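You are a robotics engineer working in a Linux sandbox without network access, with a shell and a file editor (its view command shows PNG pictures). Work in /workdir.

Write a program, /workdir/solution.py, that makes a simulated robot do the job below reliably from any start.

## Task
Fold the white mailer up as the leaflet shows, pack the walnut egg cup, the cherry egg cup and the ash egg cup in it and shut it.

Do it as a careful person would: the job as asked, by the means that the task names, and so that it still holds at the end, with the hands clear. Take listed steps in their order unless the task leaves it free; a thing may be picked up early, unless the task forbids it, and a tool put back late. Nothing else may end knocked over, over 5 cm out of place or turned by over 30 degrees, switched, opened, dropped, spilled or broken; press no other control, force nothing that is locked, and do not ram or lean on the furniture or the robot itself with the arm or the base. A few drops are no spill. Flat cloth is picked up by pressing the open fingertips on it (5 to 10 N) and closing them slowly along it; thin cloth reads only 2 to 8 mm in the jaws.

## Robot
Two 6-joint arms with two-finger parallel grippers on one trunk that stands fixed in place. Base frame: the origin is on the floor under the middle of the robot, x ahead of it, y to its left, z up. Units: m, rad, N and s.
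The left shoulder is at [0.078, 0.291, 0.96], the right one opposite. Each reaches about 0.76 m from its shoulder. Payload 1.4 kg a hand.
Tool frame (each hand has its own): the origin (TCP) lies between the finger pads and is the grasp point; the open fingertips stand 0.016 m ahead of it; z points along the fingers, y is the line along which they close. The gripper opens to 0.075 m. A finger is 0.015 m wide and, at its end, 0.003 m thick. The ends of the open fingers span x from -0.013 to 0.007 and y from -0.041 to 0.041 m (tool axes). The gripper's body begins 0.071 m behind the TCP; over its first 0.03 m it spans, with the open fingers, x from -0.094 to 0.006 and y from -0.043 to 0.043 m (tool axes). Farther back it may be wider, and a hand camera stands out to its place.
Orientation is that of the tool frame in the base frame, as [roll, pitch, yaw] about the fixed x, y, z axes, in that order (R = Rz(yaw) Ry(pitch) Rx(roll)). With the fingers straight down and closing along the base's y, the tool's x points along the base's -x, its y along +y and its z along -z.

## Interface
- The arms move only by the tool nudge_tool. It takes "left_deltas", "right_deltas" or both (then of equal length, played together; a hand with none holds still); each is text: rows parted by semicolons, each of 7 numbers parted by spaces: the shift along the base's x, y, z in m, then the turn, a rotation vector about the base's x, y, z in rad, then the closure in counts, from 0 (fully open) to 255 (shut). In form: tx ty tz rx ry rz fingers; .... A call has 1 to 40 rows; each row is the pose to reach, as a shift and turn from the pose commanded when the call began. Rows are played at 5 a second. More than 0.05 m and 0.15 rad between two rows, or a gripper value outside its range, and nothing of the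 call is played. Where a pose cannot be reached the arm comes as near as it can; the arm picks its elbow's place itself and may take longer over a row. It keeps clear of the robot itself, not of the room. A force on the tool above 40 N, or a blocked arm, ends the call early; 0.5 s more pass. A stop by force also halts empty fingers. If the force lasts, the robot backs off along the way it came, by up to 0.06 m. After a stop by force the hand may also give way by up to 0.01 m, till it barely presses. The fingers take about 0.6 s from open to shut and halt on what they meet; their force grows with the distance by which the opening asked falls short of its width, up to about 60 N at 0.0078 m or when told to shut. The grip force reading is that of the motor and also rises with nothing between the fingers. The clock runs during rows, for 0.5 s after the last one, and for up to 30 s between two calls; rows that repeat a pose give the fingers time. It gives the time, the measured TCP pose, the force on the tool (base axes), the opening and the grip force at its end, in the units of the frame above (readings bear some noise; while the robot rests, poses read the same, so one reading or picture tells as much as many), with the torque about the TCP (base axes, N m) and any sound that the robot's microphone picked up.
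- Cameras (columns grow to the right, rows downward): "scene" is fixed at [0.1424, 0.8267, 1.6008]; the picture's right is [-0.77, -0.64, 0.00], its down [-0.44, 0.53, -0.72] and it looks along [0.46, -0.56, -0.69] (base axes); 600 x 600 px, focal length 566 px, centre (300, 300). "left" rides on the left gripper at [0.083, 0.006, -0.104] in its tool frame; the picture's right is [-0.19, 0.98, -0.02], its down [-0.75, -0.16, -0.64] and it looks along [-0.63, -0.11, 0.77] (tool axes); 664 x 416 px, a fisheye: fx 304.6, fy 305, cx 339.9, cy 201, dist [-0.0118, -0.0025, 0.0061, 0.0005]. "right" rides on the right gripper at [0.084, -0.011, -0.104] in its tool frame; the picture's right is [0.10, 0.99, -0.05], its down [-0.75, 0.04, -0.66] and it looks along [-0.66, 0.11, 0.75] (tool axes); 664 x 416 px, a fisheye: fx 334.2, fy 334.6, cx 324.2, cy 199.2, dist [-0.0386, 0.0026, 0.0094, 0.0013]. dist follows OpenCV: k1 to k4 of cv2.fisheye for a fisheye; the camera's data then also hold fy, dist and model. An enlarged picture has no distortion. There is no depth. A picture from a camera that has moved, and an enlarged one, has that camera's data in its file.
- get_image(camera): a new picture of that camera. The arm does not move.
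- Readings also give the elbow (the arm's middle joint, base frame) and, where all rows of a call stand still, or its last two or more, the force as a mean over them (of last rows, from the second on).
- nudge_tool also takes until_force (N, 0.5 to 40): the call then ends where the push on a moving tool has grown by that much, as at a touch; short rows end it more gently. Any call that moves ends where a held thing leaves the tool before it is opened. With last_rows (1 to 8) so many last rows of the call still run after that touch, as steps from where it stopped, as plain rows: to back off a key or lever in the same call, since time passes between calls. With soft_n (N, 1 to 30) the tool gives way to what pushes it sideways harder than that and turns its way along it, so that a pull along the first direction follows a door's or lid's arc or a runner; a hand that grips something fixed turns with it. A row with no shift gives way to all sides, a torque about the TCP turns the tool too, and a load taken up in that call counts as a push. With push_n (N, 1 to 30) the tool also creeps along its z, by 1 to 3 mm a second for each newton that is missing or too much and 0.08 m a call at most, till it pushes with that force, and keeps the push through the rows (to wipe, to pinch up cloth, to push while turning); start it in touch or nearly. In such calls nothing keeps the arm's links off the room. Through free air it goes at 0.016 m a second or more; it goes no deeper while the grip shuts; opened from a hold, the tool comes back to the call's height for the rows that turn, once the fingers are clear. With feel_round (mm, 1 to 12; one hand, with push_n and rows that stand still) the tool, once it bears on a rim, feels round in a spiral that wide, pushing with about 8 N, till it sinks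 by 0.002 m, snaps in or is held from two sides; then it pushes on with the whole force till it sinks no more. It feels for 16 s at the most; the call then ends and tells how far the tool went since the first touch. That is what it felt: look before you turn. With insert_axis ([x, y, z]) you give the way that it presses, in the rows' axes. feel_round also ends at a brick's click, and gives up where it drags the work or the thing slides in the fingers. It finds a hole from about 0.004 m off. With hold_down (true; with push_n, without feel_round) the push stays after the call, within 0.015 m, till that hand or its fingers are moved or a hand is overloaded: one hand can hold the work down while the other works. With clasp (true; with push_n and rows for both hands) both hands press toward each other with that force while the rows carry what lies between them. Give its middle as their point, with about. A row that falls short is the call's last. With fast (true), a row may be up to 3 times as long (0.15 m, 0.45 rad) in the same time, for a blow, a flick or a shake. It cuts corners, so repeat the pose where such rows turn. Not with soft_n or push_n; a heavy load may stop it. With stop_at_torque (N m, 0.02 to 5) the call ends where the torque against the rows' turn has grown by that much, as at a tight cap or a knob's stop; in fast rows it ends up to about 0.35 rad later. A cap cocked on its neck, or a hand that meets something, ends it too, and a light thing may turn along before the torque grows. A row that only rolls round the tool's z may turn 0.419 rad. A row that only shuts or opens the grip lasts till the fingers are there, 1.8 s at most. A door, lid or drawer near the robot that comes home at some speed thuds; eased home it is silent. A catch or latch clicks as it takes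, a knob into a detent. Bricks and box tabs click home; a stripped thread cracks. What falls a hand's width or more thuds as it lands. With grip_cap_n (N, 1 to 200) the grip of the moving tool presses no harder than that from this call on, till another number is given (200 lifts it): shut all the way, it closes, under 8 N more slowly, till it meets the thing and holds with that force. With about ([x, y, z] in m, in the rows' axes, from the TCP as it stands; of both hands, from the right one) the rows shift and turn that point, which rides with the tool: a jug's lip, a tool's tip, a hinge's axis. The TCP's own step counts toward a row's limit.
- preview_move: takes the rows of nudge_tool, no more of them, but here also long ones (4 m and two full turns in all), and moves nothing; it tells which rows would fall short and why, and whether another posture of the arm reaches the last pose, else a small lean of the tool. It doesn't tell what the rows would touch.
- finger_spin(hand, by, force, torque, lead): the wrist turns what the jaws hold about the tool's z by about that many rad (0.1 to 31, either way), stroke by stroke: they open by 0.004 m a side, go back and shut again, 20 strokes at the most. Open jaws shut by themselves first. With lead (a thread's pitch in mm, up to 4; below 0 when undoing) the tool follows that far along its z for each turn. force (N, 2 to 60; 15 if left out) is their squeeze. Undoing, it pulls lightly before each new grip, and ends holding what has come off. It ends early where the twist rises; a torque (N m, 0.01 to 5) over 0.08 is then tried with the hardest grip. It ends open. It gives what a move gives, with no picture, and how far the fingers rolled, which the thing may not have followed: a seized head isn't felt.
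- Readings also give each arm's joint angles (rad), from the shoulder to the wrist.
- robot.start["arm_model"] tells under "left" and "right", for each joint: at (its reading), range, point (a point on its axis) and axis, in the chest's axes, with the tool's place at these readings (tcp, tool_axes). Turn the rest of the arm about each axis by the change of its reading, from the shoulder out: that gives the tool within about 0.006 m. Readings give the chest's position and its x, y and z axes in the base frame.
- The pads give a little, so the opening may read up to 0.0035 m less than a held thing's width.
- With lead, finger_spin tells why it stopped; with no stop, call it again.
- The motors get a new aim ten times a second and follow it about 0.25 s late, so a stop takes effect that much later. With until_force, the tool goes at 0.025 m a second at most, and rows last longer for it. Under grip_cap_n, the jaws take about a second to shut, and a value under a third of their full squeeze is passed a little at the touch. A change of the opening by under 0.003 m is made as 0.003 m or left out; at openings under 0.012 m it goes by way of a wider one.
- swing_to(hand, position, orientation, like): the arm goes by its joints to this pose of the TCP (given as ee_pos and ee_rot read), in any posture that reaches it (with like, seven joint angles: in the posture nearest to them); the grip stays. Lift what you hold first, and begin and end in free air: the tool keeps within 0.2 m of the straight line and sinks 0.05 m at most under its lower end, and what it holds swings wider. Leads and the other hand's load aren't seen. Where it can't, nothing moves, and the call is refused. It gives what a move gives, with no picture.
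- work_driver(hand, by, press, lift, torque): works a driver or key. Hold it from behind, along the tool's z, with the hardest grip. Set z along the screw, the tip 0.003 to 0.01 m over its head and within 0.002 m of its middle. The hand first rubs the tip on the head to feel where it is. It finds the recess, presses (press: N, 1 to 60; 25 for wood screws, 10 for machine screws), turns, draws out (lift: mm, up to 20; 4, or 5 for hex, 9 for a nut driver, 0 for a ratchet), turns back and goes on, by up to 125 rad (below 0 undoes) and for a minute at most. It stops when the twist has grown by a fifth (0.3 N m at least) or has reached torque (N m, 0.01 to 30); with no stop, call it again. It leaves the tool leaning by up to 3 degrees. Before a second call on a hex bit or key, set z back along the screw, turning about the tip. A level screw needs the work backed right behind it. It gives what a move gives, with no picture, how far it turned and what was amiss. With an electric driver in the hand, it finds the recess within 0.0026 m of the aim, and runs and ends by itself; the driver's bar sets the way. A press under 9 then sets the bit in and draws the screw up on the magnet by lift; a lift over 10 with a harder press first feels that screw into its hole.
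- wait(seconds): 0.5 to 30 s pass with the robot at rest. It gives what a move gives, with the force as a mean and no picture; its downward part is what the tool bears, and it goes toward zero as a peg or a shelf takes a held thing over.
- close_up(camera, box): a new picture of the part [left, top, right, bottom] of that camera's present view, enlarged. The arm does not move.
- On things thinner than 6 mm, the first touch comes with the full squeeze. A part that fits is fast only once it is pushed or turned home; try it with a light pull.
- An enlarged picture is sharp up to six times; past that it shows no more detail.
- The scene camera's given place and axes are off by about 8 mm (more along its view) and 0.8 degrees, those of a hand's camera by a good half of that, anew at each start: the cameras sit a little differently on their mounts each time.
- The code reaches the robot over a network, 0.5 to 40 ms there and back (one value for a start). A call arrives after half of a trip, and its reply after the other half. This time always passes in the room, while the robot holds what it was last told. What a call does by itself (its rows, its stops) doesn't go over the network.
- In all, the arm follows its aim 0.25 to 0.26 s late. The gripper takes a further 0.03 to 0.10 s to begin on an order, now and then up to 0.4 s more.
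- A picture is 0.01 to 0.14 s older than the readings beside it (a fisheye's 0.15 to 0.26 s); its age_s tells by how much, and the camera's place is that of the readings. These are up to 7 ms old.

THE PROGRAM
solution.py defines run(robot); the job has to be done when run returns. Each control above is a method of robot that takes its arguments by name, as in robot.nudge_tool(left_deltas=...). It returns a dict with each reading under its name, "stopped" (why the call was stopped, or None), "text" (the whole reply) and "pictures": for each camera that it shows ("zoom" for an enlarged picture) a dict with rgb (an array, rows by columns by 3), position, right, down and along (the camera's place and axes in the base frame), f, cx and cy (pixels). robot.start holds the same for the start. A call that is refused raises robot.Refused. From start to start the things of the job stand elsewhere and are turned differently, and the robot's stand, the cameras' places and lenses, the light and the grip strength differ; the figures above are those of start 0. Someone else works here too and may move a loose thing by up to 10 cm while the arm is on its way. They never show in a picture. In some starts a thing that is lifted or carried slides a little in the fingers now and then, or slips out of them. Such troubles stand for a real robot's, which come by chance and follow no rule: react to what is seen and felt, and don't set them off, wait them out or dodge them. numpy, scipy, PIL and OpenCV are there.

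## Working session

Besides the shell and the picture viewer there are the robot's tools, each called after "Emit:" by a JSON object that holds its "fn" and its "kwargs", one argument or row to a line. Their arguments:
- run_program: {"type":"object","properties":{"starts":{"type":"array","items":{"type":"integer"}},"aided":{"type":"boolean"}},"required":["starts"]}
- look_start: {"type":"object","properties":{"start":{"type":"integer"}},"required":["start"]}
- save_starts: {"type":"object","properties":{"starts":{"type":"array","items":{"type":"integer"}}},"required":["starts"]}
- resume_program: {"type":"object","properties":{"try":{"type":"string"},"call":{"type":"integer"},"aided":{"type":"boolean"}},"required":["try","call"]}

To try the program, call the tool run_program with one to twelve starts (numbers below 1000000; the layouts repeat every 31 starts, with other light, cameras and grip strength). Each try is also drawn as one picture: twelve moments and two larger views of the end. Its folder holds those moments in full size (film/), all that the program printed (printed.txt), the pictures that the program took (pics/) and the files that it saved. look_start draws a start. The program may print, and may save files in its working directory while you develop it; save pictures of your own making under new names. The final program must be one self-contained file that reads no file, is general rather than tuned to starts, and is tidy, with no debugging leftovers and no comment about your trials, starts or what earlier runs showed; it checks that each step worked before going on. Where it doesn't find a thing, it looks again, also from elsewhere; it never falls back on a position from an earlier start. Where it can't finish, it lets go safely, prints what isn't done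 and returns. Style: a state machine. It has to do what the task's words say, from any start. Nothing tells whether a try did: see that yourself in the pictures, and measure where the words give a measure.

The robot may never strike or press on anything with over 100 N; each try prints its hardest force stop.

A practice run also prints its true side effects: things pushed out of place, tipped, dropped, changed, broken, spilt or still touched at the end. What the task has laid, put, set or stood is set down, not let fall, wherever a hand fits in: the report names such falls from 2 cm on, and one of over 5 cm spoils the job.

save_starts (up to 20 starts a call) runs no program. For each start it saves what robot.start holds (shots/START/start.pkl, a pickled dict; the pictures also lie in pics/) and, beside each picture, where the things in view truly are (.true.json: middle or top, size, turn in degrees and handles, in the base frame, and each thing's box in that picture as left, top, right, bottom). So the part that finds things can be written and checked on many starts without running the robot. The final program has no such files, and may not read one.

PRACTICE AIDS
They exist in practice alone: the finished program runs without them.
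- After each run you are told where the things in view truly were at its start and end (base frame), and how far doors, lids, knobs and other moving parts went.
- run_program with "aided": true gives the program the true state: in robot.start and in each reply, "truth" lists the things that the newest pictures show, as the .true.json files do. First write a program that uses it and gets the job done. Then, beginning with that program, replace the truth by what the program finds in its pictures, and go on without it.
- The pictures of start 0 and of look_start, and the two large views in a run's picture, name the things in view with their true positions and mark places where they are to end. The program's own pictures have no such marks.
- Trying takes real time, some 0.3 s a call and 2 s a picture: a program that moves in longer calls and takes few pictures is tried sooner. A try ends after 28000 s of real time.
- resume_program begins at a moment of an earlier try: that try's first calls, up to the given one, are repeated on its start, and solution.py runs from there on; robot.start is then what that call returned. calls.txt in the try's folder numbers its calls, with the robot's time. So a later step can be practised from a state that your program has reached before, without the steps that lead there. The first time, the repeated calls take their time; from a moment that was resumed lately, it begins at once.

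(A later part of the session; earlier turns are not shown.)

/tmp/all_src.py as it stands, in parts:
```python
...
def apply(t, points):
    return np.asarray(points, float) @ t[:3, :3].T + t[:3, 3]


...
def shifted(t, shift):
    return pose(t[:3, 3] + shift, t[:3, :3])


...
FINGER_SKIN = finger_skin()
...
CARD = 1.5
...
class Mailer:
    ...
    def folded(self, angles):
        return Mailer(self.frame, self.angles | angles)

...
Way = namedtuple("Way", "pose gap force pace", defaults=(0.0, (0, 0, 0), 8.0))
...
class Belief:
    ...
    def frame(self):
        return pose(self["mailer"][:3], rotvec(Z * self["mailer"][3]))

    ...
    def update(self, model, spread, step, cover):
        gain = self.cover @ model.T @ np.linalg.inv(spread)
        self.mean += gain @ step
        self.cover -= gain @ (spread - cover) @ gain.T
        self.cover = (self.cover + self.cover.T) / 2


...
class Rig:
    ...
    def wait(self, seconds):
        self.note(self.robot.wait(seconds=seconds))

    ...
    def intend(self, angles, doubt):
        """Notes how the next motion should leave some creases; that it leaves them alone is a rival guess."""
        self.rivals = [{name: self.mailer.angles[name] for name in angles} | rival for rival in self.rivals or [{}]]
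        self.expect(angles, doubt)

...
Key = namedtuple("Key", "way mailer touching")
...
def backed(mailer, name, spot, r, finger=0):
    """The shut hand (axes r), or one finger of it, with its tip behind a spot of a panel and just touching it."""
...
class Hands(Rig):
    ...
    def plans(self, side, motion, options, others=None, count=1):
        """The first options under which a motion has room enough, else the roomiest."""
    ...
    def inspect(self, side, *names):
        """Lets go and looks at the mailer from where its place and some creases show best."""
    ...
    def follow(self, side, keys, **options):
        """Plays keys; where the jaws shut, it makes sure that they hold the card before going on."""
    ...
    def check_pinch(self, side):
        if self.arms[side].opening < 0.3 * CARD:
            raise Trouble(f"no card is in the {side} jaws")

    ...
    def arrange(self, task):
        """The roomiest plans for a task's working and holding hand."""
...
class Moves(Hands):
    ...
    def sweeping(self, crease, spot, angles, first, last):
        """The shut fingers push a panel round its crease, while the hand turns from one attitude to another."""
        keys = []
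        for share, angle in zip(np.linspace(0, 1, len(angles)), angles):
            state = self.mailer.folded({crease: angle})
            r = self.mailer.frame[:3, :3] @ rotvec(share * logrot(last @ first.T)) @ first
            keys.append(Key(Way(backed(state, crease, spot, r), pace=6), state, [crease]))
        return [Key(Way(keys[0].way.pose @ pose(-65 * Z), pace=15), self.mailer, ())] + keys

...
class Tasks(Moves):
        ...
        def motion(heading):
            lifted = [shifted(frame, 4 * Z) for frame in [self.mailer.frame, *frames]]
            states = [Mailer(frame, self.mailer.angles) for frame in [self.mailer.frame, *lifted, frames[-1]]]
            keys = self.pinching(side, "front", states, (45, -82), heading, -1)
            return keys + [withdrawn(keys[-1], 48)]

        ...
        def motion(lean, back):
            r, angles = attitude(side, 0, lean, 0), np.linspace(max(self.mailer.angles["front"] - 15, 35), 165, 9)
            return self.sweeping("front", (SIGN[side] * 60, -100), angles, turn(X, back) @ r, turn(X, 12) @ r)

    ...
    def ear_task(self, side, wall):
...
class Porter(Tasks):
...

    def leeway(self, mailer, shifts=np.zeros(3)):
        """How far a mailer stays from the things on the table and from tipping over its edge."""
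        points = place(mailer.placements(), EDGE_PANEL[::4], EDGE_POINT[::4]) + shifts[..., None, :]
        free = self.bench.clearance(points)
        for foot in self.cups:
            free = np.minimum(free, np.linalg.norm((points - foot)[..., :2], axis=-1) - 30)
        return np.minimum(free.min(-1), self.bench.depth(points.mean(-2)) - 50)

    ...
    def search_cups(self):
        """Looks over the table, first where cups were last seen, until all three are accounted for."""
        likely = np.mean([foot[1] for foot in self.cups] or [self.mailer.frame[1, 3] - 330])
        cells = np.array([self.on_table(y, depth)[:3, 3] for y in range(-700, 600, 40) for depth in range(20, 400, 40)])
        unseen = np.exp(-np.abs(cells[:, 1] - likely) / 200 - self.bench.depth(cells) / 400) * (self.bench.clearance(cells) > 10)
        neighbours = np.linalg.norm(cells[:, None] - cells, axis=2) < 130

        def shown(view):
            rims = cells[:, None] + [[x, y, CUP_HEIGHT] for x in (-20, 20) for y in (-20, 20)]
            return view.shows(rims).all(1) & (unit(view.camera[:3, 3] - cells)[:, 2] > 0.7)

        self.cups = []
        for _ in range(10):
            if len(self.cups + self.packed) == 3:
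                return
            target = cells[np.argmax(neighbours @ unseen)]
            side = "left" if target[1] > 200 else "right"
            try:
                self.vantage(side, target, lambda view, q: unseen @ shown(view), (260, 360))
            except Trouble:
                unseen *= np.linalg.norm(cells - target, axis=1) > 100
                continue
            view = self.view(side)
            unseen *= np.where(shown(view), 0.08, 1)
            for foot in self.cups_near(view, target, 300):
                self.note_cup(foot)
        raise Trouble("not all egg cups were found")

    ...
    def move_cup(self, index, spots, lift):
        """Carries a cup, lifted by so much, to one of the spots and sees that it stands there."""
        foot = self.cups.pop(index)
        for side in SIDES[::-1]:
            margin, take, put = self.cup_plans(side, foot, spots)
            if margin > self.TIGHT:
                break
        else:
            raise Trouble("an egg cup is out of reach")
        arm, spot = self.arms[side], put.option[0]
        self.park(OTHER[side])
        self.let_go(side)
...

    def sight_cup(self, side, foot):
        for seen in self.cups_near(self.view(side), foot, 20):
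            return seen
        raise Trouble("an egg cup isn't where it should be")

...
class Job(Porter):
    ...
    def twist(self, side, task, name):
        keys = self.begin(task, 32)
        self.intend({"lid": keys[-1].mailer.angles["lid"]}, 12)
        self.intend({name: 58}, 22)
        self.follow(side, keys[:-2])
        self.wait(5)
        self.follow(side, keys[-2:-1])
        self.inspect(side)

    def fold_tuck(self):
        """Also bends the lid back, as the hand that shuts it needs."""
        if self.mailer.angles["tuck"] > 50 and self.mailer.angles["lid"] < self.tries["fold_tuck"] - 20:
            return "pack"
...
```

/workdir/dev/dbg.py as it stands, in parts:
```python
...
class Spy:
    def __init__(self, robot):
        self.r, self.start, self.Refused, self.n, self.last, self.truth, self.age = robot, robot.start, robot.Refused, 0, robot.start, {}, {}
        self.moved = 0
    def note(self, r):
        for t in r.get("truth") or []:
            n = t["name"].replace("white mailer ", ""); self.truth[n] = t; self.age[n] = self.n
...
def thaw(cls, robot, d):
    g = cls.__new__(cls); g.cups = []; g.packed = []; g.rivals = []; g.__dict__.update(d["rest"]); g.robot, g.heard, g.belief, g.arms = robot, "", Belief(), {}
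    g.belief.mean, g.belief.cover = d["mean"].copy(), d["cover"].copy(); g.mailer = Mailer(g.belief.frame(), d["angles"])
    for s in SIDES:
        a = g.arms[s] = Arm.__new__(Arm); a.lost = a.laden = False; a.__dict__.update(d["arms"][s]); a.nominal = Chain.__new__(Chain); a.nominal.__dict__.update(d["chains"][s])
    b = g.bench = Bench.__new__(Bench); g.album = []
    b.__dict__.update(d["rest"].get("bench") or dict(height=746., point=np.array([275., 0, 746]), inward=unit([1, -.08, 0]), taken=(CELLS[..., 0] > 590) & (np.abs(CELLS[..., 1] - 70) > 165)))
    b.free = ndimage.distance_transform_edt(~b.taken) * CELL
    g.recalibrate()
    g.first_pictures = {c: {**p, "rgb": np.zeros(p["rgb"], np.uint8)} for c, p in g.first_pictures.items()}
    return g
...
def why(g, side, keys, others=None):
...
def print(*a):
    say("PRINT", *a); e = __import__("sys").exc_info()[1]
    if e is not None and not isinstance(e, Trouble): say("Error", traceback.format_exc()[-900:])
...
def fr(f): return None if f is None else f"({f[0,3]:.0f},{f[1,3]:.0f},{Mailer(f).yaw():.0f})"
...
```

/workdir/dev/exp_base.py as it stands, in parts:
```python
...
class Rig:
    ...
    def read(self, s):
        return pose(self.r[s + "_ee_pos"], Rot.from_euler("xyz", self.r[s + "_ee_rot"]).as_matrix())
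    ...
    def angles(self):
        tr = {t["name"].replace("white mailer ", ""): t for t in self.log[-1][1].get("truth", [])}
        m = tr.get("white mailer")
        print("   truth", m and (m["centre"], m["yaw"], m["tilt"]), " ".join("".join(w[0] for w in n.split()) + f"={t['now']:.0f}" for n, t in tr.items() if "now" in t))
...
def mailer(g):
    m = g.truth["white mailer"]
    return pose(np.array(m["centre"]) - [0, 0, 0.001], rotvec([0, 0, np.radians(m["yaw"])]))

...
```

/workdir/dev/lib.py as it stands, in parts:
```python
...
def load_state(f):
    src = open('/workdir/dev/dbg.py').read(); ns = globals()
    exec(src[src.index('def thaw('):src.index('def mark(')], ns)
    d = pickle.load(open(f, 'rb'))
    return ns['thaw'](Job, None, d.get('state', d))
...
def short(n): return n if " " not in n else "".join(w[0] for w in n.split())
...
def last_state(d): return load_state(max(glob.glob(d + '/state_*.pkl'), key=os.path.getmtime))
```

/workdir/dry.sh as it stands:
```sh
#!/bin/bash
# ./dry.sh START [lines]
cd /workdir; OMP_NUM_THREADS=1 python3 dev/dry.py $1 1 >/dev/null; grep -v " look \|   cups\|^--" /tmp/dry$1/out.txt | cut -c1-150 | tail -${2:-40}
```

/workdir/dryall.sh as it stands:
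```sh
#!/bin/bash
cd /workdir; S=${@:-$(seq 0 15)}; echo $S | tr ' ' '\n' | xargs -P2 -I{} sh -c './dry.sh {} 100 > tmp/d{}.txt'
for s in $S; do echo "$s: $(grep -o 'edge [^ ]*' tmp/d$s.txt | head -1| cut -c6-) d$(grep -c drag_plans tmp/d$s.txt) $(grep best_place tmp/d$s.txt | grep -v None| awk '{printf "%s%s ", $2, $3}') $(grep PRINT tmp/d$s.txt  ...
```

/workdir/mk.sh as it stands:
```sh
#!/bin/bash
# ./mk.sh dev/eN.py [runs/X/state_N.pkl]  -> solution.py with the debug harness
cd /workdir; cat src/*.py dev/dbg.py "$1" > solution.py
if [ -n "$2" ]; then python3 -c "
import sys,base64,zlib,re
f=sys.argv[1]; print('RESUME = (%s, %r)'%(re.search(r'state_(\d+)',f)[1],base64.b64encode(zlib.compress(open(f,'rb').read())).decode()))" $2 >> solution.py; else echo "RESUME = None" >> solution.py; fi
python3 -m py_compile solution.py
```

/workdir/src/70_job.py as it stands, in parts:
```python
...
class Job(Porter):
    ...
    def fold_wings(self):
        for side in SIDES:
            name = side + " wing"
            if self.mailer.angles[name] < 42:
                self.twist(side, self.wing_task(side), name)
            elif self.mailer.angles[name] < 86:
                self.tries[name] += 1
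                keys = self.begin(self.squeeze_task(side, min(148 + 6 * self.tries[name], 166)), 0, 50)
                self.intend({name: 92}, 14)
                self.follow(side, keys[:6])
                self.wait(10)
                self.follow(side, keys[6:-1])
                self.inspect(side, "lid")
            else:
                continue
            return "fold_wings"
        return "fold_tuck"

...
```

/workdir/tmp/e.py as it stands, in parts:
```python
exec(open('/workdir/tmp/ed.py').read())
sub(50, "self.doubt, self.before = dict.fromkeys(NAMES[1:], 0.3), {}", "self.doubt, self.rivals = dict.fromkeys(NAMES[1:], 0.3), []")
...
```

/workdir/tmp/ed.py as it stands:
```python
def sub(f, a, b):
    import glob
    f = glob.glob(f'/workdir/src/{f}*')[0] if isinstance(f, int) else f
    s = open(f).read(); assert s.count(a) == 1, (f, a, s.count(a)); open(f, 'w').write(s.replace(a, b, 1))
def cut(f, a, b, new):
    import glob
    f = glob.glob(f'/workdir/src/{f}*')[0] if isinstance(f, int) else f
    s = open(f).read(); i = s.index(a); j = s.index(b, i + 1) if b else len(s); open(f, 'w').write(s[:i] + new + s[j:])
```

View /workdir/tmp/m.png

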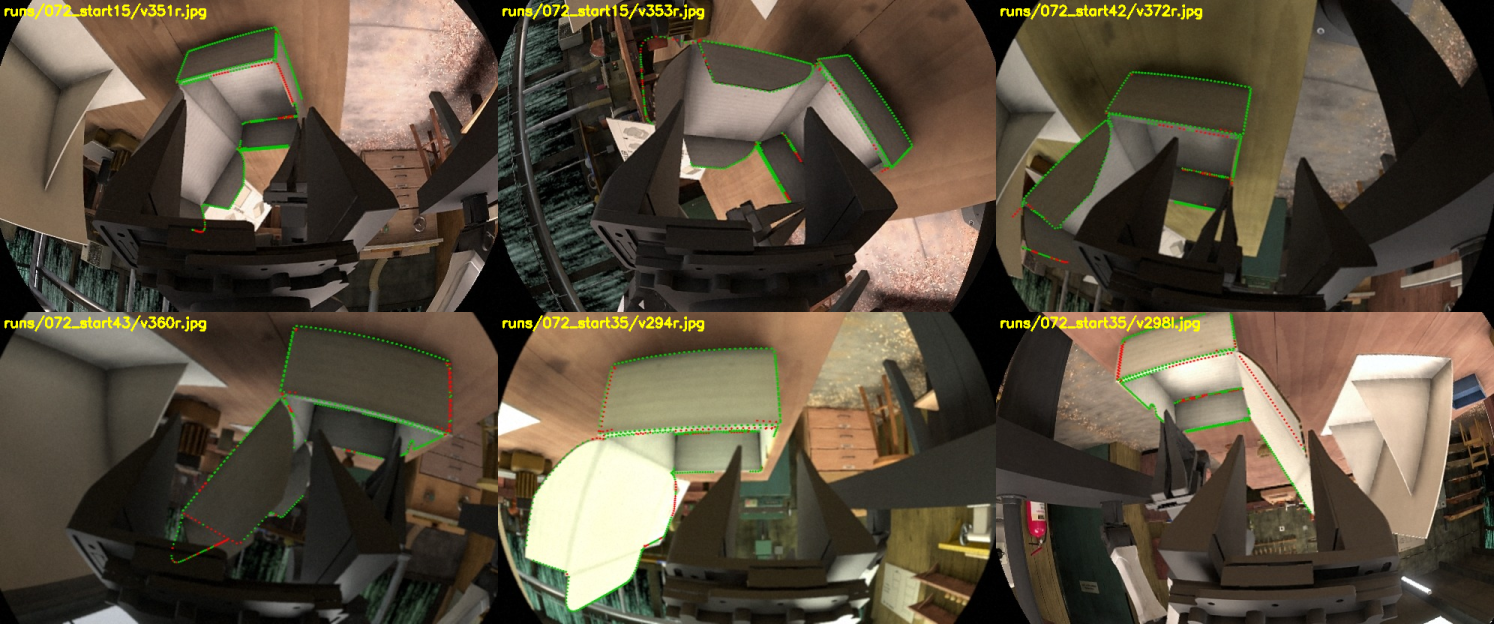

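```bash
cd /workdir && for s in 41 43; do echo "== $s"; sed -n '/search_cups/,/MARK fold_front/p' runs/072_start$s/out.txt | grep -av " look " | cut -c1-150 | sed '/MARK fold_front/q' | grep -av "^   cups\|^--\|MARK"; done; for s in 33 35; do echo == $s; grep -a -B3 -A9 "PRINT pack" runs/072_start$s/out.txt | grep -a "_cup" | cut -c1-150; done; grep -a "^--" runs/070_start13/out.txt | head -3; grep -a "^\(4[3-9]\|5[0-3]\)\b" runs/070_start13/calls.txt | cut -c1-90 | tr '\n' ';'; cat > tmp/q.py <<'EOF'
exec(open('dev/lib.py').read())
g=last_state('runs/072_start31'); m=g.mailer; print(fr(m.frame), {short(k):round(v) for k,v in m.angles.items() if abs(v)>3})
t=g.ear_task("right","back")
for back,lid in ((None,None),(67,-20),(60,-20),(67,-12),(55,-5)):
  g.mailer=m.folded({'back':back,'lid':lid} if back else {})
  for o in t.options: print(back,lid, why(g,"right",t.motion(*o)))
EOF
OMP_NUM_THREADS=1 python3 tmp/q.py
```

```text
== 41
  search_cups [[491, -90], [389, -276], [399, -76]] true [ 393 -276  771] [496 -89 771] [403 -73 771] edge 288,-4.7 5s
  move_cup -> [[412, -401]] true [ 415 -398  771] [496 -89 771] [403 -73 771] 23s
PRINT clear_cups: no egg cup is in the jaws
  search_cups [[443, -132], [408, -400], [401, -75]] true [ 415 -398  771] [ 452 -123  771] [403 -73 771] edge 288,-4.7 22s
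  move_cup -> [[496, -395]] true [ 415 -398  771] [ 499 -395  771] [403 -73 771] 24s
  move_cup -> [[329, -400]] true [ 415 -398  771] [ 499 -395  771] [ 333 -397  771] 23s
== 43
  search_cups [[598, 16], [573, -84], [523, -114]] true [607  22 750] [579 -83 750] [ 526 -112  750] edge 346,-0.3 6s
PRINT clear_cups: an egg cup isn't where it should be
  search_cups [[575, -79], [601, 25], [519, -168]] true [607  22 750] [579 -83 750] [ 531 -169  750] edge 346,-0.3 8s
  move_cup -> [[498, -399]] true [607  22 750] [579 -83 750] [ 499 -403  750] 20s
  move_cup -> [[588, -400]] true [607  22 750] [ 587 -401  750] [ 499 -403  750] 21s
  move_cup -> [[508, 539]] true [510 531 750] [ 587 -401  750] [ 499 -403  750] 30s
== 33
  move_cup -> [[573, -400], [5, 15], [-54, -12]] true [433  70 756] [ 565 -406  754] [475  35 756] 42s
  search_cups [[481, -408]] true [433  70 756] [ 479 -414  754] [475  35 756] edge 340,-1.3 4s
  move_cup -> [[5, 15], [-54, -12], [50, -11]] true [433  69 756] [474 -21 756] [475  35 756] 32s
== 35
  move_cup -> [[468, -396], [2, 15]] true [442  58 766] [ 397 -385  764] [ 484 -385  764] 29s
  search_cups [[445, -342], [470, -399]] true [442  58 766] [ 458 -329  764] [ 484 -385  764] edge 298,1.5 4s
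  move_cup -> [[470, -399], [2, 15], [-55, -4]] true [441  63 766] [403  96 766] [ 484 -385  764] 36s
-- clear_cups 43
-- clear_cups 54
-- clear_cups 63
43 150.8 s get_image;44 155.0 s nudge_tool;45 155.0 s get_image;46 157.6 s nudge_tool;47 159.5 s nudge_tool;48 162.3 s nudge_tool;49 162.3 s close_up;50 169.9 s nudge_tool;51 175.7 s nudge_tool;52 175.7 s get_image;53 178.8 s nudge_tool;(481,40,-89) {'front': 76, 'back': 61, 'lid': -13, 'lfe': 88, 'lbe': 94, 'rfe': 86, 'rw': -7}
None None card 17, table 9, table 30, card 41, card 40, card 24, card 24, card 18
None None card 17, table 9, table 30, card 41, card 39, card 29, card 28, card 17
None None card 22, table 21, card 35, card 40, card 38, card 32, card 31, card 17
67 -20 card 19, table 16, table 33, card 40, card 36, card 20, card 19, card 18
67 -20 card 19, table 16, table 33, card 41, card 37, card 24, card 24, card 17
67 -20 card 26, card 25, card 34, card 39, card 37, card 28, card 29, card 17
60 -20 card 16, table 8, table 30, card 40, card 40, card 25, card 24, card 18
60 -20 card 16, table 8, table 30, card 41, card 39, card 29, card 28, card 17
60 -20 card 21, table 20, card 34, card 40, card 38, card 33, card 31, card 17
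67 -12 card 19, table 16, table 33, card 40, card 36, card 20, card 19, card 18
67 -12 card 19, table 16, table 33, card 41, card 37, card 24, card 24, card 17
67 -12 card 26, card 23, card 35, card 37, card 31, card 28, card 24, card 13
55 -5 card 14, table 1, table 27, card 41, card 40, card 29, card 27, card 17
55 -5 card 14, table 1, table 27, card 41, card 40, card 33, card 32, card 17
55 -5 card 18, table 14, table 34, card 41, card 39, card 37, card 31, card 17
```

```bash
cd /workdir && cat > tmp/q.py <<'EOF'
exec(open('dev/lib.py').read())
g=last_state('runs/072_start31'); m=g.mailer
t=g.ear_task("right","back")
for ch in ({},{'back':67},{'left back ear':88},{'left front ear':94}):
  g.mailer=m.folded(ch); print(ch,g.arrange(t).margin)
  w=g.plans("right",t.motion,t.options,count=3)
  for o in t.holds: print("  ",o[3], why(g,"left",t.brace("left",*o),np.vstack(w[0].swept)))
EOF
OMP_NUM_THREADS=1 python3 tmp/q.py; sed -n '/def gap/,/^    def [a-z]*(self/p' src/30_mailer.py; sed -n 10,41p src/20_chain.py
```

```text
{} -99
    def gap(self, balls, touching=()):
        """How far balls stay from the card; the fingers may meet the floor and the panels named."""
        placed = self.placements()
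        local = (balls[:, :3] - placed[:, None, :3, 3]) @ placed[:, :3, :3]
        cell = np.clip(local[..., :2] + MAP_ORIGIN, 0, len(PANEL_DISTANCE[0]) - 1)
        column, row = np.round(cell).astype(int).transpose(2, 0, 1)
        beside = PANEL_DISTANCE[np.arange(len(NAMES))[:, None], row, column] + np.abs(local[..., :2] + MAP_ORIGIN - cell).max(-1)
        allowed = np.array([name in touching or self.lies(name) for name in NAMES])[:, None] & (balls[:, 3] < FINGER)
        return float(np.where(allowed, 999, np.hypot(beside, local[..., 2]) - balls[:, 3] - 1).min())

    def holds(self, point):
def finger_skin():
    """Points on the outside of the shut fingers (tool frame)."""
    z = np.arange(-70, 16.1, 2)
    slant = np.interp(z, [-53, -47, -40, -30, 16], [-94, -70, -55, -45, -6])
    half = np.interp(z, [-57, -35, -12, 16], [26, 17, 7, 1.8])
    return np.vstack([np.column_stack([6 + k * (slant - 6), s * half, z]) for k in (0, 0.33, 0.67, 1) for s in (-1, 1)])


FINGER_SKIN = finger_skin()


def hand_balls(gap):
    """Balls (x, y, z, radius; tool frame) that cover a hand whose jaws stand gap apart."""
    balls = [(-44.5, 0, z, 32) for z in (-110, -135, -160, -185)]
    balls += [(x, y, -83, 14) for x in (-84, -57, -30, -4) for y in (-32, 0, 32)]
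    balls += [(-84, 0, -102, 16), (85, 0, -120, 20)] + [(x, 0, -122, 11) for x in (0, 20, 40, 60)]
    for x, z, r in ((4, 14, 2), (-5, 14, 2), (4, 8, 2), (-10, 8, 2), (3, 2, 3), (-14, 2, 3), (3, -4, 3), (-19, -4, 3),
                    (2, -12, 4), (-11, -12, 4), (-24, -12, 4), (0, -24, 6.5), (-16, -24, 6.5), (-31, -24, 6.5),
                    (-3, -40, 10), (-22, -40, 10), (-42, -40, 10),
                    (-6, -60, 13), (-32, -60, 13), (-58, -58, 13), (-82, -63, 13)):
        balls += [(x, s * (gap / 2 + r - 0.5), z, r) for s in (-1, 1)]
    return np.array(balls, float)


def ball_gap(a, b):
    square = (a[:, :3] ** 2).sum(1)[:, None] + (b[:, :3] ** 2).sum(1) - 2 * a[:, :3] @ b[:, :3].T
    return float((np.sqrt(np.maximum(square, 0)) - a[:, None, 3] - b[:, 3]).min(initial=999))


class Chain:
    """One arm's kinematics in the base frame."""
    JOINTS = [0, 1, 3, 4, 5, 6]Traceback (most recent call last):
  File "/workdir/tmp/q.py", line 7, in <module>
    for o in t.holds: print("  ",o[3], why(g,"left",t.brace("left",*o),np.vstack(w[0].swept)))
                                                                                 ~^^^
IndexError: list index out of range
```

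```bash
cd /workdir && cat > tmp/e1.py <<'EOF'
exec(open('tmp/ed.py').read())
sub(65, '''            keys.append(Key(Way(backed(state, crease, spot, r), pace=6), state, [crease]))
''', '''            tool = backed(state, crease, spot, r)
            sunk = self.mailer.frame[2, 3] + CARD - apply(tool, FINGER_SKIN)[:, 2].min()
            keys.append(Key(Way(shifted(tool, max(sunk, 0) * Z), pace=6), state, [crease]))
''')
sub(70, '''        self.wait(5)
        self.follow(side, keys[-2:-1])
        self.inspect(side)
''', '''        self.wait(5)
        self.check_pinch(side)
        self.follow(side, keys[-2:-1])
        self.doubt.update({name: 3, "lid": 7})
        self.rivals = []
        self.inspect(side, "lid", name)
''')
sub(70, "self.intend({name: 58}, 22)", "self.intend({name: 61}, 22)")
sub(69, '''        """Looks over the table, first where cups were last seen, until all three are accounted for."""
        likely = np.mean([foot[1] for foot in self.cups] or [self.mailer.frame[1, 3] - 330])
''', '''        """Looks over the table, first where a cup was last seen, until all three are accounted for."""
        likely = self.mailer.frame[1, 3] - 330 if self.last_cup is None else self.last_cup[1]
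''')
sub(69, '''        self.cups = []
        for _ in range(10):''', '''        for _ in range(12):''')
sub(69, '''    def sight_cup(self, side, foot):
''', '''    def sight_cup(self, side, foot):
        self.last_cup = foot
''')
sub(69, "        foot = self.cups.pop(index)\n", "        foot = self.last_cup = self.cups.pop(index)\n")
sub(69, '''    def leeway(self''', '''    def __init__(self, robot):
        super().__init__(robot)
        self.last_cup = self.taken_from = None

    def leeway(self''')
sub('dev/dbg.py', "g.cups = []; g.packed = [];", "g.last_cup = None; g.cups = []; g.packed = [];")
EOF
cat > tmp/q.py <<'EOF'
exec(open('dev/lib.py').read())
g=last_state('runs/072_start31'); m=g.mailer
for wall in ("back","front"):
 for back in (76,67,61,55,48,40):
  g.mailer=m.folded({wall:back,'right front ear':-14 if wall=='front' else 90}); t=g.ear_task("right",wall)
  print(wall,back,round(g.arrange(t).margin),[round(apply(k.way.pose,FINGER_SKIN)[:,2].min()-m.frame[2,3]) for k in t.motion(*t.options[0])])
EOF
OMP_NUM_THREADS=1 python3 tmp/q.py > tmp/a.txt; python3 tmp/e1.py; OMP_NUM_THREADS=1 python3 tmp/q.py > tmp/b.txt; paste tmp/a.txt tmp/b.txt
```

```text
back 76 12 [47, 7, 13, 19, 23, 24, 23, 19]	back 76 12 [47, 7, 13, 19, 23, 24, 23, 19]
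back 67 12 [39, -1, 10, 21, 28, 30, 27, 21]	back 67 14 [42, 2, 10, 21, 28, 30, 27, 21]
back 61 -99 [32, -8, 7, 21, 31, 33, 29, 22]	back 61 14 [42, 2, 7, 21, 31, 33, 29, 22]
back 55 -99 [24, -16, 4, 22, 33, 36, 31, 22]	back 55 14 [42, 2, 4, 22, 33, 36, 31, 22]
back 48 -99 [12, -28, 1, 22, 35, 38, 33, 23]	back 48 14 [42, 2, 2, 22, 35, 38, 33, 23]
back 40 -99 [-6, -46, -2, 21, 37, 41, 35, 22]	back 40 12 [42, 2, 2, 21, 37, 41, 35, 22]
front 76 17 [59, 3, 6, 12, 18, 21, 20, 17]	front 76 17 [59, 3, 6, 12, 18, 21, 20, 17]
front 67 18 [52, -4, 0, 10, 21, 26, 25, 20]	front 67 18 [58, 2, 2, 10, 21, 26, 25, 20]
front 61 -99 [47, -10, -6, 8, 23, 30, 28, 21]	front 61 16 [58, 2, 2, 8, 23, 30, 28, 21]
front 55 -99 [41, -16, -14, 4, 24, 33, 30, 23]	front 55 14 [58, 2, 2, 4, 24, 33, 30, 23]
front 48 -99 [30, -26, -27, -1, 26, 36, 32, 24]	front 48 10 [58, 2, 2, 2, 26, 36, 32, 24]
front 40 -99 [16, -40, -49, -4, 27, 38, 35, 24]	front 40 14 [58, 2, 2, 2, 27, 38, 35, 24]
```

```bash
cd /workdir && python3 - <<'EOF'
exec(open('tmp/ed.py').read())
sub(70, 'self.inspect(side, "lid", name)', 'self.inspect(side, "lid")')
EOF
./mk.sh dev/full.py; timeout 500 ./dryall.sh 0 10
```

```text
0: 386,4.5 d1 11(461,170,-86) 13(427,170,-110) 12(483,40,-90) 8(492,40,-62)    383
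10: 291,-3.8 d3 11(389,155,-94) 13(357,170,-110) 12(394,40,-90) 8(419,40,-62)    410
```

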